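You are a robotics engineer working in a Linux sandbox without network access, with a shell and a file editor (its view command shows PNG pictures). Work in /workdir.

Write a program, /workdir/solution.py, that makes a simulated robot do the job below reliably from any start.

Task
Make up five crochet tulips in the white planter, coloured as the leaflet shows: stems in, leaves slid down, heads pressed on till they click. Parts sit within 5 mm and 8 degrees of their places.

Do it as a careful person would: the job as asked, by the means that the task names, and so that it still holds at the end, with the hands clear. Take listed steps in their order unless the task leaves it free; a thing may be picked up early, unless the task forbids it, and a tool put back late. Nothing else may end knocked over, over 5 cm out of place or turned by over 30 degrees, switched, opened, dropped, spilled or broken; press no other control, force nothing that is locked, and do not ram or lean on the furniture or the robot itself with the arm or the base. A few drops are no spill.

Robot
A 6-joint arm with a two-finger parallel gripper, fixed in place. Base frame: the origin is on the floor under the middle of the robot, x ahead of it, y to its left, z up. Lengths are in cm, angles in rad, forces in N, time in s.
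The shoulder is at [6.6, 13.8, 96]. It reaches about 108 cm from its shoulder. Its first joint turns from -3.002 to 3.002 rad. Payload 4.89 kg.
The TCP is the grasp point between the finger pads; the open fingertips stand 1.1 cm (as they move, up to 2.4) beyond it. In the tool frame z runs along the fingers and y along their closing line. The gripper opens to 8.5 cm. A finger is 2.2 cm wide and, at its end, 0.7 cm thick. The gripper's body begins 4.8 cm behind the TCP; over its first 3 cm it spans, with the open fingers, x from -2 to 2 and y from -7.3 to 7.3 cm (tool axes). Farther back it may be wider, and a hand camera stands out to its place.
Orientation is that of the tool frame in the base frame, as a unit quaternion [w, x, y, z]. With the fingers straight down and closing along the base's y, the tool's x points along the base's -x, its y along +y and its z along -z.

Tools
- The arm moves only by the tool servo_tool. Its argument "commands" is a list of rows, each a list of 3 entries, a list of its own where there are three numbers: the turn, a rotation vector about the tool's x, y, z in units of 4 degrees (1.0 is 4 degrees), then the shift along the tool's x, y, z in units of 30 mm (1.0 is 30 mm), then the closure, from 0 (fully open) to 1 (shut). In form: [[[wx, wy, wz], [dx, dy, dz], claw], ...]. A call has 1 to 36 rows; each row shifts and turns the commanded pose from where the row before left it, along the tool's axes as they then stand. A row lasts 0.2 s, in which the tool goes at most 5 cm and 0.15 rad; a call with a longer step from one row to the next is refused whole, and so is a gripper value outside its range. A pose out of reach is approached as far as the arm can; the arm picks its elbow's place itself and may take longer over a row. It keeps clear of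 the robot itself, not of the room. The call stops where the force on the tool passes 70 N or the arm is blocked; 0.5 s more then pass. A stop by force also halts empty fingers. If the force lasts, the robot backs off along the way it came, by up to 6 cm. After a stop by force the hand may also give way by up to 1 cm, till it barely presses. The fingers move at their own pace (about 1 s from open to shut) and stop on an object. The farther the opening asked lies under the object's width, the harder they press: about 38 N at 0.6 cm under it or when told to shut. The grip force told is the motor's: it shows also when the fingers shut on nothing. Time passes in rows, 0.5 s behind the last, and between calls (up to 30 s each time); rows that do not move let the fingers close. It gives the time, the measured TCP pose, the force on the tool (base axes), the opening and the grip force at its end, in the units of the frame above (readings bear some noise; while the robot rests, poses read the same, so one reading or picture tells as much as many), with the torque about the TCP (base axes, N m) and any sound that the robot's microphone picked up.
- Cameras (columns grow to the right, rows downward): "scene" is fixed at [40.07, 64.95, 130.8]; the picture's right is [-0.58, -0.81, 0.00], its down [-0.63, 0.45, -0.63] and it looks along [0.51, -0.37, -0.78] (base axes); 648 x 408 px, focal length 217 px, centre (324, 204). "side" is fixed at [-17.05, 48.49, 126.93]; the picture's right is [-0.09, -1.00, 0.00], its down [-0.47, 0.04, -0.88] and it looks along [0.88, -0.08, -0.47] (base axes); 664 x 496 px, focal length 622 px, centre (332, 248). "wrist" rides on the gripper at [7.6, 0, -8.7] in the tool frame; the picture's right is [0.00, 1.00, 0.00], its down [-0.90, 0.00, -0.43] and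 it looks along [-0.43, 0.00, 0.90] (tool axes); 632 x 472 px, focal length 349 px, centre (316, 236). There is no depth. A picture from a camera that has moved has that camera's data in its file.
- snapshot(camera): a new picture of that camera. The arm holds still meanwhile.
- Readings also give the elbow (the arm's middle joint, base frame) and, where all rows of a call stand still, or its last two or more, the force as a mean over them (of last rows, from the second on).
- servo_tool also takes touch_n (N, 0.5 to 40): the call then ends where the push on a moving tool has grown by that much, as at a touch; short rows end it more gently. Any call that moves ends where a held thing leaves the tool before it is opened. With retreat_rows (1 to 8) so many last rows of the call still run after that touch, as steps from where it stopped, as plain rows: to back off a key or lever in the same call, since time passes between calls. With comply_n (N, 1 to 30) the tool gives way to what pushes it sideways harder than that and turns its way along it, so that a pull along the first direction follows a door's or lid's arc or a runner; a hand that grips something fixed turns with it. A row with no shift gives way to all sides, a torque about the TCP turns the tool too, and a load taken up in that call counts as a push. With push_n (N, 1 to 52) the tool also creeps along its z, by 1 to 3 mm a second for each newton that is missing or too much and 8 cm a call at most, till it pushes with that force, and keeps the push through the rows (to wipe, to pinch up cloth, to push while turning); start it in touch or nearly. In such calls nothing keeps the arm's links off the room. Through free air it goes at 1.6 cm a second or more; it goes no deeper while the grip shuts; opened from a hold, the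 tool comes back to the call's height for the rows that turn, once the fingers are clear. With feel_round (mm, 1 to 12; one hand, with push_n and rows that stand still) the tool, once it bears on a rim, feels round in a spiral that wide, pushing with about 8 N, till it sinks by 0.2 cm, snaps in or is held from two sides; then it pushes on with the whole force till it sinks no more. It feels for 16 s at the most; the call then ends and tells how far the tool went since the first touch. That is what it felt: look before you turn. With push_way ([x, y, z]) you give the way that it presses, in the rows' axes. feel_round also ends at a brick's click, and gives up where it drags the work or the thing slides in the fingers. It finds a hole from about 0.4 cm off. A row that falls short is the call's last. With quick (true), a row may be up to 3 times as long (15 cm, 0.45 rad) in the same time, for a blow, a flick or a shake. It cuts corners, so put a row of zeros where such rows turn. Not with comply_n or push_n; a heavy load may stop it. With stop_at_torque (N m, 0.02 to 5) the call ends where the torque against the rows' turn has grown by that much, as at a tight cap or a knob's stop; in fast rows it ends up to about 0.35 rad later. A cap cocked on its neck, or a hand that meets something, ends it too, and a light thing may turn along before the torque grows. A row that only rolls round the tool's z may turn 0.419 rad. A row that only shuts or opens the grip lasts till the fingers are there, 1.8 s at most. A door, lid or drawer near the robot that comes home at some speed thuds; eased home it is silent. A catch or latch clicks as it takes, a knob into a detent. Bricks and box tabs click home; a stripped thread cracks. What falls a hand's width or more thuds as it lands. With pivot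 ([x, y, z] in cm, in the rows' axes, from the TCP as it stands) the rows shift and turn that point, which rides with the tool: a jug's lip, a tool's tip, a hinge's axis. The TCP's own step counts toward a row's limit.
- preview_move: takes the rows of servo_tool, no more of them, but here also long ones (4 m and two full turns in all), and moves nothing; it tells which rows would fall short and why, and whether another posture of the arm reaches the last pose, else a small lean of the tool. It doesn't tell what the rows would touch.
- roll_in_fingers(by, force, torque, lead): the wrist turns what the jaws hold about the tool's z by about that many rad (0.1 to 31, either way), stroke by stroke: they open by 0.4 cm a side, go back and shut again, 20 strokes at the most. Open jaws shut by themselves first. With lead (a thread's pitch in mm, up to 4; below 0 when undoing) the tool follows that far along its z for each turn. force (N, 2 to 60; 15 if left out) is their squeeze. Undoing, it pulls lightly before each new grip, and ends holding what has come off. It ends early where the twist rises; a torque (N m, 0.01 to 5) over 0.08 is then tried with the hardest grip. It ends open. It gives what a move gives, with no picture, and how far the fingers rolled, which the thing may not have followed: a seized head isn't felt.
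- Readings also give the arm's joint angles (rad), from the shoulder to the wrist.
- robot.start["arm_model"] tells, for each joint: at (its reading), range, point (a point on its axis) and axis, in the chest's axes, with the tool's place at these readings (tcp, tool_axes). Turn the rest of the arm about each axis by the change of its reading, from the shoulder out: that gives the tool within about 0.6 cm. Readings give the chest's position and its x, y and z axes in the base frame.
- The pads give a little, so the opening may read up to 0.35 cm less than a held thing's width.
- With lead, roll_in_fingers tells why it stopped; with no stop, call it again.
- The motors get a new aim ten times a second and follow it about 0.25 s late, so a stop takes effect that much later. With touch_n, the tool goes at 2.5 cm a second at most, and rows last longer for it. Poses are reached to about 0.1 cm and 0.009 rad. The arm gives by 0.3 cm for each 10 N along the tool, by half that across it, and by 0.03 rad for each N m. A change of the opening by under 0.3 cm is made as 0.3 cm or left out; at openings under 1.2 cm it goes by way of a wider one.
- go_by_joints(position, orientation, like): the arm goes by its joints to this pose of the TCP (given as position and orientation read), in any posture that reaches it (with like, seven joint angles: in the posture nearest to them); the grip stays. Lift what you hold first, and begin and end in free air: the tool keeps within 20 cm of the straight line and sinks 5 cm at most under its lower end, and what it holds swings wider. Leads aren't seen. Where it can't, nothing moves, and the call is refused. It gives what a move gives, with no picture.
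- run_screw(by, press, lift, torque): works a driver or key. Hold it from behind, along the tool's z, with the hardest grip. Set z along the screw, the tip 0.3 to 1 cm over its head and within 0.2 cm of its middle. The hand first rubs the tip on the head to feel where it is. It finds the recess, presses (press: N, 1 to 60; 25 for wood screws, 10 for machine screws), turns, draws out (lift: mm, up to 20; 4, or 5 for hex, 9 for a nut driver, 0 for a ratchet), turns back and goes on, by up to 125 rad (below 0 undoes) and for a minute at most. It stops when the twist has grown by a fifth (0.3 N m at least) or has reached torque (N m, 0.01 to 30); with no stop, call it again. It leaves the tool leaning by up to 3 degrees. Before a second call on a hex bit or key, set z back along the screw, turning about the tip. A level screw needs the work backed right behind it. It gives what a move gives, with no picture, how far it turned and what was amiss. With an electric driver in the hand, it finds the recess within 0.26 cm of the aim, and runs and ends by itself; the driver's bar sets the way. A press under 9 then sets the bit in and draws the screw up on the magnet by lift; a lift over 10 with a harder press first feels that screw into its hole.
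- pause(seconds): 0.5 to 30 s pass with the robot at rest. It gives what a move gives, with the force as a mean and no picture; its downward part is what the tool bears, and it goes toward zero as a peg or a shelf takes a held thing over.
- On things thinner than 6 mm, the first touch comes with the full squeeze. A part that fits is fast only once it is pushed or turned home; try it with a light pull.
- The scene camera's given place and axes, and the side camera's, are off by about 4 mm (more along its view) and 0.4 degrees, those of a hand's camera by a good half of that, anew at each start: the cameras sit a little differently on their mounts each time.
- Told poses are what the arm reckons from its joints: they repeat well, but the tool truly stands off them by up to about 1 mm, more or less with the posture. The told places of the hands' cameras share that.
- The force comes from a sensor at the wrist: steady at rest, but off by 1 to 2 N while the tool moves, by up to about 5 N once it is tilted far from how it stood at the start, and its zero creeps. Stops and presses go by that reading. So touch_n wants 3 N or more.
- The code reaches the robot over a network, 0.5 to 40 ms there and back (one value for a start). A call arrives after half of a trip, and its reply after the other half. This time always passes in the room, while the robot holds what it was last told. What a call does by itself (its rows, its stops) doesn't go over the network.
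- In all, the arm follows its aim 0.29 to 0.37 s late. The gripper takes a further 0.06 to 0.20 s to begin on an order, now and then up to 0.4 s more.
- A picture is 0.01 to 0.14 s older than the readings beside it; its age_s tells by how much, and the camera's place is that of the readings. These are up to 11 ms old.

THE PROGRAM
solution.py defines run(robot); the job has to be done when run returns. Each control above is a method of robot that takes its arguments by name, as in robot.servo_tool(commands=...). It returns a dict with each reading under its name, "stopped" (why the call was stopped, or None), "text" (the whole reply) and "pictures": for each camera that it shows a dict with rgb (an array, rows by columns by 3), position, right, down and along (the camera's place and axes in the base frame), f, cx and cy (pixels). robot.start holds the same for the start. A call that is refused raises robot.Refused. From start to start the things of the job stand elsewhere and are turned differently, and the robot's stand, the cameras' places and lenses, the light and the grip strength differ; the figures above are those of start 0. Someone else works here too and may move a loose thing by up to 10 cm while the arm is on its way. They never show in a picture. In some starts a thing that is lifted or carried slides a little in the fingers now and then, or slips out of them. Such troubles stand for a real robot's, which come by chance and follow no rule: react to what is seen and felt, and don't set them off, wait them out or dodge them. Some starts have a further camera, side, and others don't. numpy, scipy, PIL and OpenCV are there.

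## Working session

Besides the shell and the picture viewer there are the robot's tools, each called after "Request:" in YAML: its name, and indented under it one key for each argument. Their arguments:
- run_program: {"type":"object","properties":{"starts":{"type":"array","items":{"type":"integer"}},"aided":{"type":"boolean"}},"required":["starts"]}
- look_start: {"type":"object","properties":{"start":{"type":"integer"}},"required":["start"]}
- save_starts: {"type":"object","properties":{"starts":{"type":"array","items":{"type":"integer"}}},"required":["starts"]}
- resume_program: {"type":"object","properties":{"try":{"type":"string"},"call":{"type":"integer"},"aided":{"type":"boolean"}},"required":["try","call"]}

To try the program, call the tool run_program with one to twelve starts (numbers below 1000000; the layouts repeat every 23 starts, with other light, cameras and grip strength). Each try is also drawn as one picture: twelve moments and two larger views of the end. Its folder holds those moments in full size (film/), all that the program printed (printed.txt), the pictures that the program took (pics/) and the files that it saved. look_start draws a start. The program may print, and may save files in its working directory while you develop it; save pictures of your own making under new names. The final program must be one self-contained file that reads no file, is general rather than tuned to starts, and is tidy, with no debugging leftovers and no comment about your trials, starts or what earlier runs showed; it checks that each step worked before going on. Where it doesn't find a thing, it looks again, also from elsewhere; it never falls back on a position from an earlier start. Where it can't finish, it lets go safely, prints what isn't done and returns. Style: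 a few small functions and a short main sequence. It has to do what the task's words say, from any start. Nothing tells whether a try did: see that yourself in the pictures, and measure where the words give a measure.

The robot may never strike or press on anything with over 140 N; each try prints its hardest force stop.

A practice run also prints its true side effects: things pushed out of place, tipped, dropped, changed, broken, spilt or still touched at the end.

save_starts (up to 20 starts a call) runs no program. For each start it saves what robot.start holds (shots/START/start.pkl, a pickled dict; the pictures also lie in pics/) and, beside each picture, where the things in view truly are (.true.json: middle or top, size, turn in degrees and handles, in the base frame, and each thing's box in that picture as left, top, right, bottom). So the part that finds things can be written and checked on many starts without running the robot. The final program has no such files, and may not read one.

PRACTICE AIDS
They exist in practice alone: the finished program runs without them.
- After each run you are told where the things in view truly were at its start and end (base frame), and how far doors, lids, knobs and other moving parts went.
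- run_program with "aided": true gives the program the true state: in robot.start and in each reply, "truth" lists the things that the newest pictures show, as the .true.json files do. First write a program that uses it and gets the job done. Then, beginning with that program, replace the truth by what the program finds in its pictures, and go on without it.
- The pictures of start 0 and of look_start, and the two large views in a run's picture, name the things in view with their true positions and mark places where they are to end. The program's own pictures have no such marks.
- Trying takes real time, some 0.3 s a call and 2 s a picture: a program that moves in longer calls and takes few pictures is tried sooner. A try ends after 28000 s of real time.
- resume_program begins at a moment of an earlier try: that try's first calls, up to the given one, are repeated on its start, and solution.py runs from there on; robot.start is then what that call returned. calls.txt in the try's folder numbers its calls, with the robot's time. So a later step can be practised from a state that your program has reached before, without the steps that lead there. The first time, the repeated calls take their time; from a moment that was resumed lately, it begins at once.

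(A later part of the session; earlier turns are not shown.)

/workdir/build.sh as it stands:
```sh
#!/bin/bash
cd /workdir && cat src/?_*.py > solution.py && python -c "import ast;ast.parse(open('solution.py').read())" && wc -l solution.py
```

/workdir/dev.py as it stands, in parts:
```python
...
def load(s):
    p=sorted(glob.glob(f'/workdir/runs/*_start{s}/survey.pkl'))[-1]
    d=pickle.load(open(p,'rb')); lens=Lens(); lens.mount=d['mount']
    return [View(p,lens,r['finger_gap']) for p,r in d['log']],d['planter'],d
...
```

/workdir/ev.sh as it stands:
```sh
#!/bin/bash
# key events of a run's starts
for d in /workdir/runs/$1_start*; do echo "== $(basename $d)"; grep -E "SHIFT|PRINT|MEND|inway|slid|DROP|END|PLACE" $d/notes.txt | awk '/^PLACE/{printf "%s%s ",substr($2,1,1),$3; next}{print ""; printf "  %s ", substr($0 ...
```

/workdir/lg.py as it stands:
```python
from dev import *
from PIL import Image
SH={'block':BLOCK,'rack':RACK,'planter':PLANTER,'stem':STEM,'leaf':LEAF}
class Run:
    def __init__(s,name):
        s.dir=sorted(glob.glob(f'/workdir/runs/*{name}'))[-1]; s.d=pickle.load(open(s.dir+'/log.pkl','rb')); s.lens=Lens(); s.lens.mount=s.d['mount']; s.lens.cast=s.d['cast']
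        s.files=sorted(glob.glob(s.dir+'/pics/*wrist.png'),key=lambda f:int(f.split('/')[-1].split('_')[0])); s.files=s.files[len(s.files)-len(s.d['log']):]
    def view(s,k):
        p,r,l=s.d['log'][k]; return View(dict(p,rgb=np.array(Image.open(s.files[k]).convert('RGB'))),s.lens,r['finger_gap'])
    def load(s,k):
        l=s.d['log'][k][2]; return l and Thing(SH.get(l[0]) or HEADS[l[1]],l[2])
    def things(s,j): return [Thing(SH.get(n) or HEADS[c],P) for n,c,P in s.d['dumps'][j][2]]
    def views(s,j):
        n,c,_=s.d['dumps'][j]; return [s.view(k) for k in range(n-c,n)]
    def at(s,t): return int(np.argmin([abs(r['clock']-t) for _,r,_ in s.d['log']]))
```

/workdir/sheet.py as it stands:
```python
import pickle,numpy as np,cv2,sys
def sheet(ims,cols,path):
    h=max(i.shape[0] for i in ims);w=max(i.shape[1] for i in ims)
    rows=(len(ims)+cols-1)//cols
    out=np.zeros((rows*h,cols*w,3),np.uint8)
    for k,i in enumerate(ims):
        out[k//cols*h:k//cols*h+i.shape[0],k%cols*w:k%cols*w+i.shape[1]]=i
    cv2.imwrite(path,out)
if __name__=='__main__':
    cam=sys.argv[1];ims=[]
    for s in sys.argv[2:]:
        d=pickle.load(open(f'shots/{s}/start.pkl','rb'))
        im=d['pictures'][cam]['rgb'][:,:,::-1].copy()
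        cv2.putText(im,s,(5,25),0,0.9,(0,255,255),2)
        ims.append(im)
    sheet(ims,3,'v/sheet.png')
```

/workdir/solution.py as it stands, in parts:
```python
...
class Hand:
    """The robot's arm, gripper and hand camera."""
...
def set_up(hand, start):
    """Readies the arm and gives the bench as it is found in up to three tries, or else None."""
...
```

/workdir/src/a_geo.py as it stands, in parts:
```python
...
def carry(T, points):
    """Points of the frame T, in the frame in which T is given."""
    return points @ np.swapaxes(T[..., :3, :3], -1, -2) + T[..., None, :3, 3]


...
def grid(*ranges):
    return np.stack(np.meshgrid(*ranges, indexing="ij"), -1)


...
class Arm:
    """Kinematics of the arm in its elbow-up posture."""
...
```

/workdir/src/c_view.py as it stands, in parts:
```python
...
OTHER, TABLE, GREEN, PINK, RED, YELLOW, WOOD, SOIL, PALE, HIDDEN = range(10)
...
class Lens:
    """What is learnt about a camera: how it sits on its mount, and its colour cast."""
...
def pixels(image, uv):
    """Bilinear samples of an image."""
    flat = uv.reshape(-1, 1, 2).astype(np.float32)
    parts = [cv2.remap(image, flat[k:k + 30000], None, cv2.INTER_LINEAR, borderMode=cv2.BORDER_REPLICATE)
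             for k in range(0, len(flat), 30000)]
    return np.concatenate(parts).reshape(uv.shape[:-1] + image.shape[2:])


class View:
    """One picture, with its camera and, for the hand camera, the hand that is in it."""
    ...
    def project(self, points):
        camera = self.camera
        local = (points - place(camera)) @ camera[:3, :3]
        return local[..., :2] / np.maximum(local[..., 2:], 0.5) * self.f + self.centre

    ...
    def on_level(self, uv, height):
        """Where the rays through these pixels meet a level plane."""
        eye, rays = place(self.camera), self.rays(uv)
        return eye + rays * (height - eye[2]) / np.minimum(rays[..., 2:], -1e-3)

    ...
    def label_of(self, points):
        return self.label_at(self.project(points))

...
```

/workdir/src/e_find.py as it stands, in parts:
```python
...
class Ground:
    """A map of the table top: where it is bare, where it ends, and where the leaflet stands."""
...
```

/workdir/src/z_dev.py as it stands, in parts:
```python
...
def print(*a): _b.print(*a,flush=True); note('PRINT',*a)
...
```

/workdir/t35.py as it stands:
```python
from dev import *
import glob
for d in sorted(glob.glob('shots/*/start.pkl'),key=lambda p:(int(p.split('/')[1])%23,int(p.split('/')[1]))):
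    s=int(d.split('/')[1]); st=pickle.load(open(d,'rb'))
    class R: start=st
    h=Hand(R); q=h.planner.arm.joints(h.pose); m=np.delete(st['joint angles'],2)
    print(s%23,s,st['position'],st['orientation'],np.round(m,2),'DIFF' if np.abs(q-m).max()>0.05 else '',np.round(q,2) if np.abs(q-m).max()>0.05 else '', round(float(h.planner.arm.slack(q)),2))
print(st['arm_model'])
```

```bash
cd /workdir && python t35.py | grep -E "^[0-9]+ 1[0-9]{3} " | sed 's/\[[-0-9., ]*1.0, [-0-9.]*\]//' | awk '{print}' | cut -c1-140
```

```text
4 1016 [56.49, -9.02, 107.43]  [-0.44  0.02  1.72  1.74  1.57 -0.44]   0.17
4 1039 [22.72, 43.63, 101.38]  [ 0.92 -0.05  1.96  1.9   1.57  0.92]   0.29
4 1062 [45.14, 37.45, 108.41]  [0.51 0.09 1.63 1.72 1.57 0.52]   0.28
4 1085 [42.01, 17.43, 109.17]  [ 0.11 -0.27  1.93  1.66  1.57  0.11]   0.16
4 1108 [63.43, -0.3, 104.23]  [-0.24  0.18  1.63  1.81  1.57 -0.24]   0.19
8 1020 [59.7, -7.22, 110.5]  [-0.38  0.08  1.58  1.67  1.57 -0.38]   0.18
8 1043 [54.74, -24.32, 103.93]  [-0.71  0.12  1.72  1.83  1.57 -0.71]   0.15
9 1021 [56.02, -2.27, 103.76]  [-0.32  0.01  1.83  1.84  1.57 -0.32]   0.18
9 1044 [50.14, -38.57, 100.07]  [-0.95  0.24  1.67  1.91  1.57 -0.95]   0.14
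9 1067 [37.21, -21.96, 100.1]  [-0.97 -0.27  2.17  1.9   1.57 -0.97]   0.14
14 1026 [52.14, 25.93, 108.45]  [0.26 0.06 1.66 1.72 1.57 0.26]   0.25
14 1049 [17.93, 61.89, 101.38]  [1.17 0.33 1.51 1.84 1.57 1.17]   0.35
14 1072 [18.95, 52.76, 108.57]  [1.08 0.09 1.62 1.71 1.57 1.08]   0.34
14 1095 [36.54, 35.42, 102.0]  [ 0.57 -0.06  1.95  1.89  1.57  0.57]   0.28
14 1118 [45.6, 39.55, 108.2]  [0.54 0.13 1.59 1.72 1.57 0.54]   0.28
16 1005 [60.31, -0.01, 106.64]  [-0.25  0.1   1.66  1.76  1.57 -0.25]   0.19
16 1028 [36.06, -49.21, 99.73]  [-1.26  0.22  1.7   1.92  1.57 -1.26]   0.15
16 1051 [26.95, -51.77, 99.85]  [-1.43  0.18  1.75  1.93  1.57 -1.43]   0.15
16 1074 [48.04, -17.56, 102.37]  [-0.7  -0.09  1.97  1.88  1.57 -0.7 ]   0.15
16 1097 [34.82, -52.95, 103.46]  [-1.3   0.26  1.56  1.82  1.57 -1.3 ]   0.15
16 1120 [34.24, -31.68, 102.14]  [-1.16 -0.17  2.04  1.87  1.57 -1.16]   0.15
16 1143 [4.95, -55.8, 108.51]  [-1.83  0.13  1.58  1.71  1.57 -1.83]   -0.01
16 1166 [10.04, -45.88, 100.85]  [-1.78 -0.06  1.98  1.92  1.57 -1.78]   0.02
16 1189 [42.72, -36.67, 106.68]  [-1.04  0.04  1.73  1.77  1.57 -1.05]   0.15
16 1212 [8.87, -42.28, 104.52]  [-1.82 -0.19  1.99  1.8   1.57 -1.82]   -0.0
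20 1009 [50.5, -31.91, 105.49]  [-0.87  0.12  1.67  1.79  1.57 -0.87]   0.15
20 1032 [58.81, 1.52, 103.12]  [-0.23  0.08  1.77  1.86  1.57 -0.23]   0.19
20 1055 [10.47, -60.75, 106.7]  [-1.72  0.26  1.47  1.73  1.57 -1.72]   0.05
20 1078 [59.09, -4.08, 105.73]  [-0.33  0.08  1.71  1.79  1.57 -0.33]   0.18
20 1101 [55.71, 6.28, 100.83]  [-0.14  0.04  1.89  1.92  1.57 -0.14]   0.19
21 1010 [29.19, -37.29, 100.9]  [-1.32 -0.12  2.03  1.91  1.57 -1.32]   0.15
21 1033 [21.93, -41.11, 109.8]  [-1.51 -0.17  1.84  1.67  1.57 -1.51]   0.17
21 1056 [-14.28, -76.29, 97.61]  [-2.    0.75  0.96  1.71  1.57 -2.  ]   0.04
21 1079 [49.14, -20.17, 106.62]  [-0.72 -0.06  1.83  1.76  1.57 -0.72]   0.15
21 1102 [-17.26, -53.35, 118.55]  [-2.22  0.88  0.17  4.18 -1.57  0.93] DIFF [-2.21  0.18  1.26  1.44  1.57 -2.21] -0.27
21 1125 [37.55, -33.55, 104.13]  [-1.11 -0.09  1.92  1.83  1.57 -1.11]   0.15
21 1148 [35.43, -49.09, 103.64]  [-1.27  0.18  1.64  1.83  1.57 -1.27]   0.15
21 1171 [-21.34, -51.78, 118.56]  [-2.29  0.94  0.04  4.12 -1.57  0.86] DIFF [-2.29  0.19  1.25  1.45  1.57 -2.29] -0.3
21 1194 [32.64, -44.46, 103.85]  [-1.29  0.05  1.78  1.84  1.57 -1.29]   0.15
21 1217 [-2.56, -56.01, 109.82]  [-1.96  0.14  1.53  1.68  1.57 -1.96]   -0.09
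```

Request:
run_program:
  starts: [504,1102,1171,619,780,1217,1049,503,505,511]

```text
start 504: the program ran to its end; ended at 841 s after 429 calls; force stops 0; side effects: none; picture: runs/046_start504/film.png
truly, at the start (base frame, cm): white planter middle [22.8, -71.3, 76.7], turned -134.0 degrees; tulip stem middle [39.0, -54.3, 81.5], turned 144.0 degrees; leaf pair middle [35.3, -73.6, 78.1], turned 31.0 degrees; tulip stem middle [35.9, -58.5, 81.5], turned 144.0 degrees; leaf pair middle [23.4, -84.6, 78.1], turned -134.0 degrees; tulip stem middle [43.2, -57.4, 81.5], turned 144.0 degrees; leaf pair middle [7.8, -85.9, 78.1], turned 44.0 degrees; tulip stem middle [40.1, -61.6, 81.5], turned 144.0 degrees; leaf pair middle [-0.3, -74.4, 78.1], turned -6.0 degrees; tulip stem middle [45.9, -62.5, 81.5], turned 144.0 degrees; leaf pair middle [-8.5, -80.8, 78.1], turned 73.0 degrees; pink tulip head middle [14.9, -58.9, 75.8], turned -175.0 degrees; yellow tulip head middle [32.5, -81.6, 75.8], turned -83.0 degrees; red tulip head middle [47.1, -49.1, 75.8], turned -116.0 degrees; yellow tulip head middle [43.0, -44.0, 75.8], turned 94.0 degrees; pink tulip head middle [27.5, -43.7, 75.8], turned -77.0 degrees
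truly, at the end (base frame, cm): white planter middle [22.9, -71.3, 76.7], turned -134.0 degrees; tulip stem middle [26.5, -67.6, 82.7], turned 111.0 degrees; leaf pair middle [30.1, -63.9, 83.3], turned -43.0 degrees; tulip stem middle [30.1, -63.9, 82.7], turned 60.0 degrees; leaf pair middle [19.1, -75.1, 83.3], turned 138.0 degrees; tulip stem middle [19.2, -75.0, 82.7], turned 134.0 degrees; leaf pair middle [22.9, -71.3, 83.3], turned -45.0 degrees; tulip stem middle [22.9, -71.3, 82.7], turned 151.0 degrees; leaf pair middle [15.5, -78.7, 83.3], turned 136.0 degrees; tulip stem middle [15.5, -78.7, 82.7], turned 112.0 degrees; leaf pair middle [26.4, -67.6, 83.3], turned 135.0 degrees; pink tulip head middle [30.1, -63.9, 91.1], turned -8.0 degrees; yellow tulip head middle [26.4, -67.4, 91.1], turned 85.0 degrees; red tulip head middle [22.9, -71.3, 91.1], turned 99.0 degrees; yellow tulip head middle [19.2, -75.0, 91.1], turned -174.0 degrees; pink tulip head middle [15.5, -78.7, 91.1], turned -3.0 degrees

start 1102: the program ran to its end; ended at 872 s after 439 calls; force stops 0; side effects: none; picture: runs/046_start1102/film.png
truly, at the start (base frame, cm): white planter middle [22.8, -71.3, 76.7], turned -134.0 degrees; tulip stem middle [39.0, -54.3, 81.5], turned 144.0 degrees; leaf pair middle [35.3, -73.6, 78.1], turned 31.0 degrees; tulip stem middle [35.9, -58.5, 81.5], turned 144.0 degrees; leaf pair middle [23.4, -84.6, 78.1], turned -134.0 degrees; tulip stem middle [43.2, -57.4, 81.5], turned 144.0 degrees; leaf pair middle [7.8, -85.9, 78.1], turned 44.0 degrees; tulip stem middle [40.1, -61.6, 81.5], turned 144.0 degrees; leaf pair middle [-0.3, -74.4, 78.1], turned -6.0 degrees; tulip stem middle [45.9, -62.5, 81.5],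 turned 144.0 degrees; leaf pair middle [-8.5, -80.8, 78.1], turned 73.0 degrees; pink tulip head middle [14.9, -58.9, 75.8], turned -175.0 degrees; yellow tulip head middle [32.5, -81.6, 75.8], turned -83.0 degrees; red tulip head middle [47.1, -49.1, 75.8], turned -116.0 degrees; yellow tulip head middle [43.0, -44.0, 75.8], turned 94.0 degrees; pink tulip head middle [27.5, -43.7, 75.8], turned -77.0 degrees
truly, at the end (base frame, cm): white planter middle [22.8, -71.3, 76.7], turned -134.0 degrees; tulip stem middle [26.4, -67.5, 82.7], turned 25.0 degrees; leaf pair middle [26.5, -67.5, 83.3], turned 137.0 degrees; tulip stem middle [30.1, -63.8, 82.7], turned 172.0 degrees; leaf pair middle [19.2, -75.0, 83.3], turned 138.0 degrees; tulip stem middle [19.1, -75.0, 82.7], turned 135.0 degrees; leaf pair middle [22.8, -71.2, 83.3], turned -45.0 degrees; tulip stem middle [22.9, -71.3, 82.7], turned 41.0 degrees; leaf pair middle [15.6, -78.7, 83.3], turned 137.0 degrees; tulip stem middle [15.5, -78.7, 82.7], turned 100.0 degrees; leaf pair middle [30.0, -63.8, 83.3], turned 135.0 degrees; pink tulip head middle [30.1, -63.8, 91.1], turned -13.0 degrees; yellow tulip head middle [26.4, -67.5, 91.1], turned 114.0 degrees; red tulip head middle [22.9, -71.3, 91.1], turned 96.0 degrees; yellow tulip head middle [19.1, -75.0, 91.1], turned -165.0 degrees; pink tulip head middle [15.5, -78.7, 91.1], turned -4.0 degrees

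start 1171: the program ran to its end; ended at 935 s after 474 calls; force stops 0; side effects: none; picture: runs/046_start1171/film.png
truly, at the start (base frame, cm): white planter middle [22.8, -71.3, 76.7], turned -134.0 degrees; tulip stem middle [39.0, -54.3, 81.5], turned 144.0 degrees; leaf pair middle [35.3, -73.6, 78.1], turned 31.0 degrees; tulip stem middle [35.9, -58.5, 81.5], turned 144.0 degrees; leaf pair middle [23.4, -84.6, 78.1], turned -134.0 degrees; tulip stem middle [43.2, -57.4, 81.5], turned 144.0 degrees; leaf pair middle [7.8, -85.9, 78.1], turned 44.0 degrees; tulip stem middle [40.1, -61.6, 81.5], turned 144.0 degrees; leaf pair middle [-0.3, -74.4, 78.1], turned -6.0 degrees; tulip stem middle [45.9, -62.5, 81.5], turned 144.0 degrees; leaf pair middle [-8.5, -80.8, 78.1], turned 73.0 degrees; pink tulip head middle [14.9, -58.9, 75.8], turned -175.0 degrees; yellow tulip head middle [32.5, -81.6, 75.8], turned -83.0 degrees; red tulip head middle [47.1, -49.1, 75.8], turned -116.0 degrees; yellow tulip head middle [43.0, -44.0, 75.8], turned 94.0 degrees; pink tulip head middle [27.5, -43.7, 75.8], turned -77.0 degrees
truly, at the end (base frame, cm): white planter middle [22.8, -71.3, 76.7], turned -134.0 degrees; tulip stem middle [26.5, -67.5, 82.7], turned 112.0 degrees; leaf pair middle [30.1, -63.8, 83.3], turned 136.0 degrees; tulip stem middle [30.0, -63.8, 82.7], turned 63.0 degrees; leaf pair middle [15.5, -78.8, 83.3], turned -45.0 degrees; tulip stem middle [19.2, -74.9, 82.7], turned 174.0 degrees; leaf pair middle [22.9, -71.3, 83.3], turned -45.0 degrees; tulip stem middle [22.9, -71.3, 82.7], turned -140.0 degrees; leaf pair middle [19.2, -74.9, 83.3], turned 136.0 degrees; tulip stem middle [15.5, -78.7, 82.7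], turned 173.0 degrees; leaf pair middle [26.4, -67.6, 83.3], turned 135.0 degrees; pink tulip head middle [30.0, -63.8, 91.1], turned 97.0 degrees; yellow tulip head middle [26.5, -67.5, 91.1], turned 114.0 degrees; red tulip head middle [22.9, -71.3, 91.1], turned 98.0 degrees; yellow tulip head middle [19.2, -74.9, 91.1], turned -159.0 degrees; pink tulip head middle [15.5, -78.7, 91.1], turned -5.0 degrees
Looking again: a head is not where it was

start 619: the program ran to its end; ended at 912 s after 449 calls; force stops 0; side effects: none; picture: runs/046_start619/film.png
truly, at the start (base frame, cm): white planter middle [22.8, -71.3, 76.7], turned -134.0 degrees; tulip stem middle [39.0, -54.3, 81.5], turned 144.0 degrees; leaf pair middle [35.3, -73.6, 78.1], turned 31.0 degrees; tulip stem middle [35.9, -58.5, 81.5], turned 144.0 degrees; leaf pair middle [23.4, -84.6, 78.1], turned -134.0 degrees; tulip stem middle [43.2, -57.4, 81.5], turned 144.0 degrees; leaf pair middle [7.8, -85.9, 78.1], turned 44.0 degrees; tulip stem middle [40.1, -61.6, 81.5], turned 144.0 degrees; leaf pair middle [-0.3, -74.4, 78.1], turned -6.0 degrees; tulip stem middle [45.9, -62.5, 81.5], turned 144.0 degrees; leaf pair middle [-8.5, -80.8, 78.1], turned 73.0 degrees; pink tulip head middle [14.9, -58.9, 75.8], turned -175.0 degrees; yellow tulip head middle [32.5, -81.6, 75.8], turned -83.0 degrees; red tulip head middle [47.1, -49.1, 75.8], turned -116.0 degrees; yellow tulip head middle [43.0, -44.0, 75.8], turned 94.0 degrees; pink tulip head middle [27.5, -43.7, 75.8], turned -77.0 degrees
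truly, at the end (base frame, cm): white planter middle [22.8, -71.2, 76.7], turned -134.0 degrees; tulip stem middle [26.5, -67.5, 82.7], turned 111.0 degrees; leaf pair middle [26.5, -67.5, 83.3], turned 136.0 degrees; tulip stem middle [30.1, -63.7, 82.7], turned -19.0 degrees; leaf pair middle [19.1, -74.9, 83.3], turned 138.0 degrees; tulip stem middle [19.2, -74.9, 82.7], turned 134.0 degrees; leaf pair middle [22.8, -71.2, 83.3], turned -45.0 degrees; tulip stem middle [22.8, -71.2, 82.7], turned 29.0 degrees; leaf pair middle [15.5, -78.8, 83.3], turned -46.0 degrees; tulip stem middle [15.6, -78.7, 82.7], turned 100.0 degrees; leaf pair middle [30.1, -63.8, 83.3], turned 134.0 degrees; pink tulip head middle [30.1, -63.7, 91.1], turned 12.0 degrees; yellow tulip head middle [26.5, -67.5, 91.1], turned 102.0 degrees; red tulip head middle [22.8, -71.1, 91.1], turned -167.0 degrees; yellow tulip head middle [19.2, -74.9, 91.1], turned -164.0 degrees; pink tulip head middle [15.6, -78.7, 91.1], turned -11.0 degrees

start 780: the program ran to its end; ended at 868 s after 436 calls; force stops 0; side effects: none; picture: runs/046_start780/film.png
truly, at the start (base frame, cm): white planter middle [22.8, -71.3, 76.7], turned -134.0 degrees; tulip stem middle [39.0, -54.3, 81.5], turned 144.0 degrees; leaf pair middle [35.3, -73.6, 78.1], turned 31.0 degrees; tulip stem middle [35.9, -58.5, 81.5], turned 144.0 degrees; leaf pair middle [23.4, -84.6, 78.1], turned -134.0 degrees; tulip stem middle [43.2, -57.4, 81.5], turned 144.0 degrees; leaf pair middle [7.8, -85.9, 78.1], turned 44.0 degrees; tulip stem middle [40.1, -61.6, 81.5], turned 144.0 degrees; leaf pair middle [-0.3, -74.4, 78.1], turned -6.0 degrees; tulip stem middle [45.9, -62.5, 81.5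], turned 144.0 degrees; leaf pair middle [-8.5, -80.8, 78.1], turned 73.0 degrees; pink tulip head middle [14.9, -58.9, 75.8], turned -175.0 degrees; yellow tulip head middle [32.5, -81.6, 75.8], turned -83.0 degrees; red tulip head middle [47.1, -49.1, 75.8], turned -116.0 degrees; yellow tulip head middle [43.0, -44.0, 75.8], turned 94.0 degrees; pink tulip head middle [27.5, -43.7, 75.8], turned -77.0 degrees
truly, at the end (base frame, cm): white planter middle [22.8, -71.3, 76.7], turned -134.0 degrees; tulip stem middle [26.4, -67.5, 82.7], turned 160.0 degrees; leaf pair middle [30.1, -63.8, 83.3], turned 137.0 degrees; tulip stem middle [30.1, -63.8, 82.7], turned -176.0 degrees; leaf pair middle [19.1, -75.0, 83.3], turned 138.0 degrees; tulip stem middle [19.1, -75.0, 82.7], turned 26.0 degrees; leaf pair middle [22.9, -71.2, 83.3], turned -46.0 degrees; tulip stem middle [22.9, -71.3, 82.7], turned 31.0 degrees; leaf pair middle [15.6, -78.7, 83.3], turned 137.0 degrees; tulip stem middle [15.5, -78.7, 82.7], turned 143.0 degrees; leaf pair middle [26.5, -67.6, 83.3], turned 135.0 degrees; pink tulip head middle [30.1, -63.8, 91.1], turned -1.0 degrees; yellow tulip head middle [26.4, -67.5, 91.1], turned 106.0 degrees; red tulip head middle [22.9, -71.3, 91.1], turned 94.0 degrees; yellow tulip head middle [19.1, -75.0, 91.1], turned -172.0 degrees; pink tulip head middle [15.5, -78.7, 91.1], turned -5.0 degrees

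start 1217: the program ran to its end; ended at 889 s after 441 calls; force stops 0; side effects: none; picture: runs/046_start1217/film.png
truly, at the start (base frame, cm): white planter middle [22.8, -71.3, 76.7], turned -134.0 degrees; tulip stem middle [39.0, -54.3, 81.5], turned 144.0 degrees; leaf pair middle [35.3, -73.6, 78.1], turned 31.0 degrees; tulip stem middle [35.9, -58.5, 81.5], turned 144.0 degrees; leaf pair middle [23.4, -84.6, 78.1], turned -134.0 degrees; tulip stem middle [43.2, -57.4, 81.5], turned 144.0 degrees; leaf pair middle [7.8, -85.9, 78.1], turned 44.0 degrees; tulip stem middle [40.1, -61.6, 81.5], turned 144.0 degrees; leaf pair middle [-0.3, -74.4, 78.1], turned -6.0 degrees; tulip stem middle [45.9, -62.5, 81.5], turned 144.0 degrees; leaf pair middle [-8.5, -80.8, 78.1], turned 73.0 degrees; pink tulip head middle [14.9, -58.9, 75.8], turned -175.0 degrees; yellow tulip head middle [32.5, -81.6, 75.8], turned -83.0 degrees; red tulip head middle [47.1, -49.1, 75.8], turned -116.0 degrees; yellow tulip head middle [43.0, -44.0, 75.8], turned 94.0 degrees; pink tulip head middle [27.5, -43.7, 75.8], turned -77.0 degrees
truly, at the end (base frame, cm): white planter middle [22.8, -71.3, 76.7], turned -134.0 degrees; tulip stem middle [26.5, -67.5, 82.7], turned 28.0 degrees; leaf pair middle [30.1, -63.7, 83.3], turned 137.0 degrees; tulip stem middle [30.1, -63.8, 82.7], turned 61.0 degrees; leaf pair middle [19.2, -74.9, 83.3], turned 135.0 degrees; tulip stem middle [19.2, -74.9, 82.7], turned 133.0 degrees; leaf pair middle [22.9, -71.3, 83.3], turned -45.0 degrees; tulip stem middle [22.9, -71.3, 82.7], turned 37.0 degrees; leaf pair middle [15.6, -78.7, 83.3], turned 136.0 degrees; tulip stem middle [15.6, -78.7, 82.7],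 turned 112.0 degrees; leaf pair middle [26.4, -67.6, 83.3], turned 136.0 degrees; pink tulip head middle [30.1, -63.8, 91.1], turned -12.0 degrees; yellow tulip head middle [26.5, -67.5, 91.1], turned 115.0 degrees; red tulip head middle [22.9, -71.3, 91.1], turned 103.0 degrees; yellow tulip head middle [19.2, -74.9, 91.1], turned -170.0 degrees; pink tulip head middle [15.6, -78.7, 91.1], turned -7.0 degrees

start 1049: the program ran to its end; ended at 790 s after 439 calls; force stops 0; side effects: none; picture: runs/046_start1049/film.png
truly, at the start (base frame, cm): white planter middle [45.5, 69.5, 76.7], turned 0.0 degrees; tulip stem middle [22.2, 64.4, 81.5], turned -86.0 degrees; leaf pair middle [50.1, 58.7, 79.5], turned 88.0 degrees; tulip stem middle [27.4, 64.7, 81.5], turned -86.0 degrees; leaf pair middle [40.2, 77.7, 78.1], turned 39.0 degrees; tulip stem middle [21.9, 69.5, 81.5], turned -86.0 degrees; leaf pair middle [74.0, 53.4, 78.1], turned -120.0 degrees; tulip stem middle [27.1, 69.9, 81.5], turned -86.0 degrees; leaf pair middle [62.8, 54.2, 78.1], turned -138.0 degrees; tulip stem middle [24.2, 74.9, 81.5], turned -86.0 degrees; leaf pair middle [68.0, 68.4, 78.1], turned -51.0 degrees; pink tulip head middle [19.0, 52.0, 75.8], turned 134.0 degrees; yellow tulip head middle [12.7, 60.4, 75.8], turned -141.0 degrees; red tulip head middle [42.1, 51.5, 75.8], turned -163.0 degrees; yellow tulip head middle [12.7, 71.8, 75.8], turned 174.0 degrees; pink tulip head middle [41.9, 62.7, 75.8], turned 61.0 degrees
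truly, at the end (base frame, cm): white planter middle [45.5, 69.5, 76.7], turned 0.0 degrees; tulip stem middle [40.3, 69.5, 82.7], turned -94.0 degrees; leaf pair middle [45.4, 69.5, 83.3], turned 89.0 degrees; tulip stem middle [35.1, 69.5, 82.7], turned -76.0 degrees; leaf pair middle [35.1, 69.5, 83.3], turned 89.0 degrees; tulip stem middle [50.7, 69.5, 82.7], turned -96.0 degrees; leaf pair middle [55.9, 69.6, 83.3], turned 90.0 degrees; tulip stem middle [45.5, 69.6, 82.7], turned -79.0 degrees; leaf pair middle [50.7, 69.5, 83.3], turned -88.0 degrees; tulip stem middle [55.9, 69.5, 82.7], turned -104.0 degrees; leaf pair middle [40.2, 69.5, 83.3], turned -90.0 degrees; pink tulip head middle [35.0, 69.5, 91.1], turned 140.0 degrees; yellow tulip head middle [50.7, 69.5, 91.1], turned -46.0 degrees; red tulip head middle [45.5, 69.6, 91.1], turned -115.0 degrees; yellow tulip head middle [40.2, 69.5, 91.1], turned -133.0 degrees; pink tulip head middle [55.9, 69.5, 91.1], turned 33.0 degrees

start 503: the program ran to its end; ended at 903 s after 499 calls; force stops 0; side effects: none; picture: runs/046_start503/film.png
truly, at the start (base frame, cm): white planter middle [69.3, -60.3, 76.7], turned -88.0 degrees; tulip stem middle [64.5, -35.2, 81.5], turned 176.0 degrees; leaf pair middle [61.0, -65.8, 78.1], turned -88.0 degrees; tulip stem middle [64.1, -40.4, 81.5], turned 176.0 degrees; leaf pair middle [50.7, -70.1, 78.1], turned -90.0 degrees; tulip stem middle [69.6, -35.6, 81.5], turned 176.0 degrees; leaf pair middle [70.2, -81.1, 78.1], turned 133.0 degrees; tulip stem middle [69.2, -40.8, 81.5], turned 176.0 degrees; leaf pair middle [59.1, -75.8, 79.5], turned 15.0 degrees; tulip stem middle [74.6, -38.6, 81.5], turned 176.0 degrees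; leaf pair middle [55.0, -87.5, 78.1], turned -120.0 degrees; pink tulip head middle [68.1, -26.0, 75.8], turned 124.0 degrees; yellow tulip head middle [51.4, -30.2, 75.8], turned -93.0 degrees; red tulip head middle [52.3, -54.5, 75.8], turned -153.0 degrees; yellow tulip head middle [63.4, -56.4, 75.7], turned 4.0 degrees; pink tulip head middle [79.9, -54.2, 75.8], turned -160.0 degrees
truly, at the end (base frame, cm): white planter middle [69.3, -60.3, 76.7], turned -88.0 degrees; tulip stem middle [69.3, -60.3, 82.7], turned 136.0 degrees; leaf pair middle [69.2, -55.2, 83.3], turned 0.0 degrees; tulip stem middle [69.5, -65.4, 82.7], turned 130.0 degrees; leaf pair middle [69.3, -60.2, 83.3], turned 0.0 degrees; tulip stem middle [69.2, -55.1, 82.7], turned 170.0 degrees; leaf pair middle [69.5, -65.4, 83.3], turned -179.0 degrees; tulip stem middle [69.0, -49.9, 82.7], turned -158.0 degrees; leaf pair middle [69.6, -70.6, 83.3], turned 0.0 degrees; tulip stem middle [69.6, -70.6, 82.7], turned 133.0 degrees; leaf pair middle [69.0, -49.9, 83.3], turned 0.0 degrees; pink tulip head middle [69.6, -70.6, 91.1], turned -164.0 degrees; yellow tulip head middle [69.5, -65.3, 91.1], turned -149.0 degrees; red tulip head middle [69.3, -60.3, 91.1], turned 100.0 degrees; yellow tulip head middle [69.2, -55.1, 91.1], turned 71.0 degrees; pink tulip head middle [69.0, -49.9, 91.1], turned 148.0 degrees

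start 505: the program ran to its end; ended at 898 s after 482 calls; force stops 0; side effects: none; picture: runs/046_start505/film.png
truly, at the start (base frame, cm): white planter middle [69.5, -60.5, 76.7], turned -90.0 degrees; tulip stem middle [65.8, -35.9, 81.5], turned -180.0 degrees; leaf pair middle [59.9, -87.3, 78.1], turned 171.0 degrees; tulip stem middle [65.8, -41.1, 81.5], turned -180.0 degrees; leaf pair middle [63.2, -58.1, 78.1], turned -88.0 degrees; tulip stem middle [71.0, -35.9, 81.5], turned -180.0 degrees; leaf pair middle [69.2, -83.6, 78.1], turned -162.0 degrees; tulip stem middle [71.0, -41.1, 81.5], turned 180.0 degrees; leaf pair middle [50.4, -77.4, 75.2], turned -82.0 degrees; tulip stem middle [76.2, -38.5, 81.5], turned -180.0 degrees; leaf pair middle [57.5, -83.2, 79.5], turned 0.0 degrees; pink tulip head middle [66.0, -25.8, 75.8], turned 22.0 degrees; yellow tulip head middle [50.7, -51.9, 75.8], turned 130.0 degrees; red tulip head middle [76.2, -29.3, 75.8], turned 124.0 degrees; yellow tulip head middle [77.2, -57.0, 75.8], turned -80.0 degrees; pink tulip head middle [78.8, -49.1, 75.8], turned 11.0 degrees
truly, at the end (base frame, cm): white planter middle [69.6, -60.5, 76.7], turned -90.0 degrees; tulip stem middle [69.6, -50.1, 82.7], turned -159.0 degrees; leaf pair middle [69.6, -65.7, 83.3], turned 179.0 degrees; tulip stem middle [69.6, -60.5, 82.7], turned 132.0 degrees; leaf pair middle [69.6, -55.4, 83.3], turned -1.0 degrees; tulip stem middle [69.6, -55.3, 82.7], turned -165.0 degrees; leaf pair middle [69.6, -70.9, 83.3], turned -178.0 degrees; tulip stem middle [69.6, -65.7, 82.7], turned 119.0 degrees; leaf pair middle [69.6, -50.0, 83.3], turned 1.0 degrees; tulip stem middle [69.6, -71.0, 82.7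], turned 107.0 degrees; leaf pair middle [69.6, -60.5, 83.3], turned -2.0 degrees; pink tulip head middle [69.6, -71.0, 91.1], turned 77.0 degrees; yellow tulip head middle [69.6, -55.3, 91.1], turned 2.0 degrees; red tulip head middle [69.6, -60.5, 91.1], turned 157.0 degrees; yellow tulip head middle [69.6, -65.7, 91.1], turned -116.0 degrees; pink tulip head middle [69.6, -50.1, 91.1], turned 122.0 degrees

start 511: the program ran to its end; ended at 759 s after 412 calls; force stops 0; side effects: none; picture: runs/046_start511/film.png
truly, at the start (base frame, cm): white planter middle [63.9, -70.2, 76.7], turned -66.0 degrees; tulip stem middle [59.4, -46.5, 81.5], turned -176.0 degrees; leaf pair middle [47.6, -75.0, 79.5], turned -8.0 degrees; tulip stem middle [59.8, -51.6, 81.5], turned -176.0 degrees; leaf pair middle [40.3, -78.5, 76.0], turned 171.0 degrees; tulip stem middle [64.6, -46.1, 81.5], turned -176.0 degrees; leaf pair middle [47.0, -88.2, 79.5], turned -9.0 degrees; tulip stem middle [65.0, -51.3, 81.5], turned -176.0 degrees; leaf pair middle [42.1, -97.0, 79.5], turned -28.0 degrees; tulip stem middle [70.0, -48.3, 81.5], turned -176.0 degrees; leaf pair middle [58.2, -91.9, 78.1], turned 120.0 degrees; pink tulip head middle [57.1, -35.1, 75.8], turned -171.0 degrees; yellow tulip head middle [48.3, -32.8, 75.8], turned 126.0 degrees; red tulip head middle [43.1, -33.8, 75.8], turned 17.0 degrees; yellow tulip head middle [42.9, -51.1, 75.8], turned -134.0 degrees; pink tulip head middle [42.8, -59.5, 75.8], turned -34.0 degrees
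truly, at the end (base frame, cm): white planter middle [63.9, -70.2, 76.7], turned -66.0 degrees; tulip stem middle [65.9, -75.0, 82.7], turned 135.0 degrees; leaf pair middle [68.0, -79.8, 83.3], turned 23.0 degrees; tulip stem middle [68.0, -79.7, 82.7], turned 64.0 degrees; leaf pair middle [61.8, -65.5, 83.3], turned -156.0 degrees; tulip stem middle [63.9, -70.2, 82.7], turned 114.0 degrees; leaf pair middle [66.0, -75.0, 83.3], turned 22.0 degrees; tulip stem middle [59.7, -60.7, 82.7], turned 158.0 degrees; leaf pair middle [63.9, -70.3, 83.3], turned 23.0 degrees; tulip stem middle [61.8, -65.4, 82.7], turned 160.0 degrees; leaf pair middle [59.8, -60.7, 83.3], turned -154.0 degrees; pink tulip head middle [59.7, -60.6, 91.1], turned 146.0 degrees; yellow tulip head middle [65.9, -75.0, 91.1], turned 37.0 degrees; red tulip head middle [63.9, -70.3, 91.1], turned 159.0 degrees; yellow tulip head middle [61.8, -65.4, 91.1], turned 143.0 degrees; pink tulip head middle [68.1, -79.7, 91.1], turned 109.0 degrees
```

```bash
cd /workdir && ./ev.sh 046 | cut -c1-220; grep -h JOINTS runs/046*/notes.txt
```

```text
== 046_start1049

  SHIFT head [41.89 62.69 75.71] to [12.72 81.8  77.21] 1.95 142 rough 0 0.0 s4 s3 s2 s1 s0 l4 l3 l2 l1 l0 h2 h3 h1 h4 h0 
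  END 790.3 
== 046_start1102
s4 s3 s2 s1 s0 l4 l3 l2 l1 l0 h2 h3 
  SHIFT head [ 32.58 -81.44  75.8 ] to [ 32.02 -77.99  77.16] 2.48 29 plain 0 0.0 h1 h4 h0 
  END 872.2 
== 046_start1171
s4 s3 s2 s1 s0 l4 l3 l2 l1 l0 h2 h3 
  SHIFT head [ 32.37 -81.65  75.9 ] to [ 32.66 -77.31  77.24] 2.43 29 plain 0 0.0 h1 h4 h0 
   a head is not where it was h0 
  END 935.0 
== 046_start1217
s4 s3 s2 s1 s0 l4 l3 l2 l1 l0 h2 h3 
  SHIFT head [ 32.49 -81.55  75.86] to [ 32.76 -77.22  77.23] 2.42 29 plain 0 0.0 h1 h4 h0 
  END 888.7 
== 046_start503

  SHIFT head [ 63.31 -56.27  75.82] to [ 83.05 -28.27  77.22] 2.49 82 rough 0 0.0 
  SHIFT leaf [ 70.13 -81.06  75.34] to [ 86.09 -21.18  81.12] 3.1 58 plain 0 0.0 s4 s3 s2 s1 s0 l4 l3 l2 l1 l0 h2 h3 h1 h4 
  SHIFT head [ 79.73 -54.15  75.83] to [ 72.27 -26.25  77.22] 2.3 29 plain 0 0.0 h0 
  END 903.0 
== 046_start504
s4 s3 s2 s1 s0 l4 l3 l2 l1 l0 h2 h3 
  SHIFT head [ 32.43 -81.61  75.94] to [ 32.72 -77.28  77.25] 2.42 29 plain 0 0.0 h1 h4 h0 
  END 841.4 
== 046_start505

  SHIFT head [ 77.25 -57.07  75.85] to [ 84.29 -22.98  77.26] 1.97 136 rough 0 0.0 
  SHIFT leaf [ 69.24 -83.67  75.31] to [ 83.62 -27.7   80.57] 2.76 125 rough 0 0.0 
  SHIFT leaf [ 59.94 -87.35  75.31] to [ 90.78 -18.12  81.22] 4.16 57 plain 0 0.0 s4 s3 s2 s1 s0 l4 l3 
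  MEND leaf 3 5 6.762659117053006 t 463.1 l2 l1 l0 h2 h3 h1 h4 
  SHIFT head [ 78.92 -49.12  75.84] to [ 77.02 -25.41  77.26] 2.08 5 plain 0 0.0 h0 
  END 898.5 
== 046_start511
s4 s3 s2 s1 s0 l4 l3 l2 l1 l0 
    slid [0.3  0.27 0.24] [-2.99 -1.46 -1.81] 0.63 h2 h1 
  SHIFT head [ 48.25 -32.82  75.77] to [ 77.4  -37.55  77.2 ] 2.59 5 plain 0 0.0 h3 h4 h0 
  END 759.0 
== 046_start619

  SHIFT head [ 14.87 -58.95  75.83] to [ 58.44 -62.82  77.08] 2.23 118 rough 0 0.0 
  SHIFT head [ 27.44 -43.65  75.83] to [ 62.96 -54.62  77.19] 2.09 61 rough 0 0.0 s4 s3 s2 s1 s0 l4 l3 l2 l1 l0 h2 h3 
  SHIFT head [ 32.41 -81.51  75.81] to [ 32.63 -77.13  77.19] 3.06 29 plain 0 0.0 h1 h4 h0 
  END 911.6 
== 046_start780
s4 s3 s2 s1 s0 l4 l3 l2 l1 l0 h2 h3 
  SHIFT head [ 32.48 -81.56  75.91] to [ 32.76 -77.23  77.24] 2.37 29 plain 0 0.0 h1 h4 h0 
  END 867.8 
JOINTS [-1.2   0.1   1.2   1.3   1.57  0.  ] [ 37.34 -43.63 124.57] [-1.2   0.1   1.2   1.3   1.57  0.  ]
JOINTS [-1.2   0.1   1.2   1.3   1.57  0.  ] [ 37.35 -43.61 124.56] [-1.2   0.1   1.2   1.3   1.57  0.01]
JOINTS [-1.2   0.1   1.2   1.3   1.57  0.  ] [ 37.34 -43.64 124.58] [-1.2   0.1   1.2   1.3   1.57  0.  ]
```

```bash
cd /workdir && cat > t36.py <<'E'
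from dev import *
import glob,json,os
from PIL import Image,ImageDraw
# newest dev run of each layout: rectify the leaflet from the survey picture that sees most of it
best={}
for d in sorted(glob.glob('runs/*_start*')):
    if os.path.exists(d+'/log.pkl') and int(d[5:8])>=20: best[int(d.split('start')[1])%23]=d
from lg import Run
tiles=[]
for L in sorted(best):
    try:
        R=Run(best[L][5:]); V=R.views(0); pl=R.things(0)[0]; g=Ground(V,pl); T,half,_=g.walls[0]
    except Exception as e: print(L,best[L],e); continue
    P=carry(T,grid(np.linspace(-17,17,300),[-6],np.linspace(6,-15,185))[:,0].transpose(1,0,2).reshape(-1,3)).reshape(185,300,3)
    v=max(V,key=lambda v:(v.label_of(P)!=HIDDEN).mean())
    im=Image.fromarray(pixels(v.rgb,v.project(P))); ImageDraw.Draw(im).text((3,3),str(L),fill=(255,0,0)); tiles.append(im)
S=Image.new('RGB',(300*5,185*5))
for k,t in enumerate(tiles): S.paste(t,(k%5*300,k//5*185))
S.save('v/leaflets.png'); print(len(tiles))
E
export OMP_NUM_THREADS=1 OPENBLAS_NUM_THREADS=1; python t36.py; python - <<'E'
from dev import *
import glob,json
n=0; D=[]
for d in sorted(glob.glob('shots/*/start.pkl')):
    st=pickle.load(open(d,'rb')); n+='side' not in st['pictures']
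    tr=[t for c in('scene','side','wrist') for f in glob.glob(d[:-9]+f'pics/000_{c}.true.json') for t in (lambda j:j if isinstance(j,list) else j.get('things',j.get('truth')))(json.load(open(f))) if 'planter' in t['name']]
    if not tr: print('no truth',d); continue
    p=np.array(tr[0].get('middle')); arm=Arm(st)
    view=View(st['pictures']['scene'],Lens()); g=view.on_level(np.argwhere(view.labels==GREEN)[:,::-1]*1.0,arm.shoulder[2]-17); g=g[np.abs(np.hypot(g[:,0],g[:,1])-75)<40]
    D.append((round(float(np.linalg.norm((g.mean(0)-p)[:2])),1) if len(g)>20 else 999,len(g),d.split('/')[1]))
print('no side',n,'of',len(D)); D.sort(); print(np.percentile([x[0] for x in D],[50,90]),D[-14:])
E
```

```text
21Traceback (most recent call last):
  File "<stdin>", line 10, in <module>
TypeError: unsupported operand type(s) for -: 'float' and 'NoneType'
```

View /workdir/v/leaflets.png

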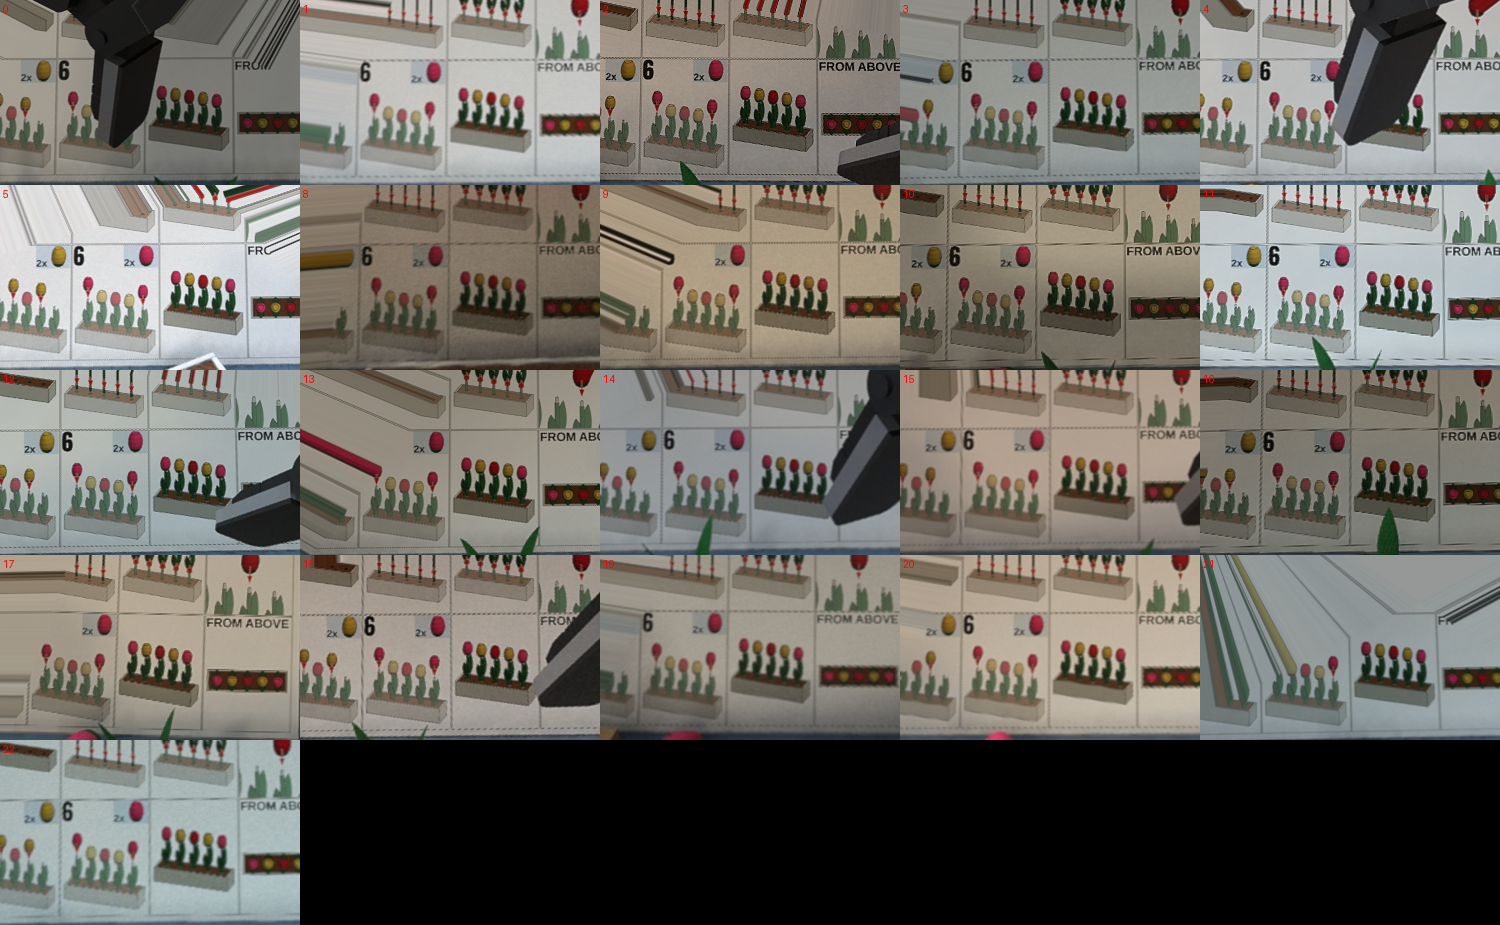

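```bash
cd /workdir && export OMP_NUM_THREADS=1 OPENBLAS_NUM_THREADS=1; cat > t37.py <<'E'
from dev import *
import glob,json
n=0; D=[]; PL={}
S=sorted(glob.glob('shots/*/start.pkl'))
for d in S:
    for f in glob.glob(d[:-9]+'pics/000_*.true.json'):
        j=json.load(open(f)); j=j if isinstance(j,list) else next(v for v in j.values() if isinstance(v,list))
        for t in j:
            if 'planter' in t['name']:
                p=t.get('middle') or t.get('top') or next(v for k,v in t.items() if isinstance(v,list) and len(v)==3)
                PL[int(d.split('/')[1])%23]=np.array(p)
for d in S:
    st=pickle.load(open(d,'rb')); n+='side' not in st['pictures']; s=int(d.split('/')[1]); p=PL.get(s%23)
    if p is None: print('no truth',s); continue
    arm=Arm(st); view=View(st['pictures']['scene'],Lens()); g=view.on_level(np.argwhere(view.labels==GREEN)[:,::-1]*1.0,arm.shoulder[2]-17); g=g[np.abs(np.hypot(g[:,0],g[:,1])-75)<40]
    D.append((round(float(np.linalg.norm((g.mean(0)-p)[:2])),1) if len(g)>20 else 999,len(g),s))
print('no side',n,'of',len(D)); D.sort(); print(np.percentile([x[0] for x in D],[50,90]),D[-16:])
E
python t37.py
```

```text
no side 0 of 102
[10.55 16.85] [(15.2, 1171, 1032), (15.9, 1879, 1043), (16.2, 1225, 1101), (16.3, 1121, 1), (16.4, 434, 1021), (16.9, 823, 203), (17.6, 726, 214), (18.0, 1022, 7), (18.6, 1021, 208), (18.8, 756, 1020), (18.8, 978, 5), (19.0, 1064, 22), (19.0, 1207, 24), (19.3, 362, 18), (21.1, 2644, 212), (22.1, 132, 215)]
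```

```bash
cd /workdir && ./build.sh && cat >> solution.py <<'E'
def run(robot):
    hand=Hand(robot); st=dict(robot.start); st['pictures']={k:v for k,v in st['pictures'].items() if k!='side'}
    b=set_up(hand,st); print('FOUND',b and b.planter.middle,b and len(b.things),'pics',len(_LOG))
E
```

```text
1977 solution.py
```

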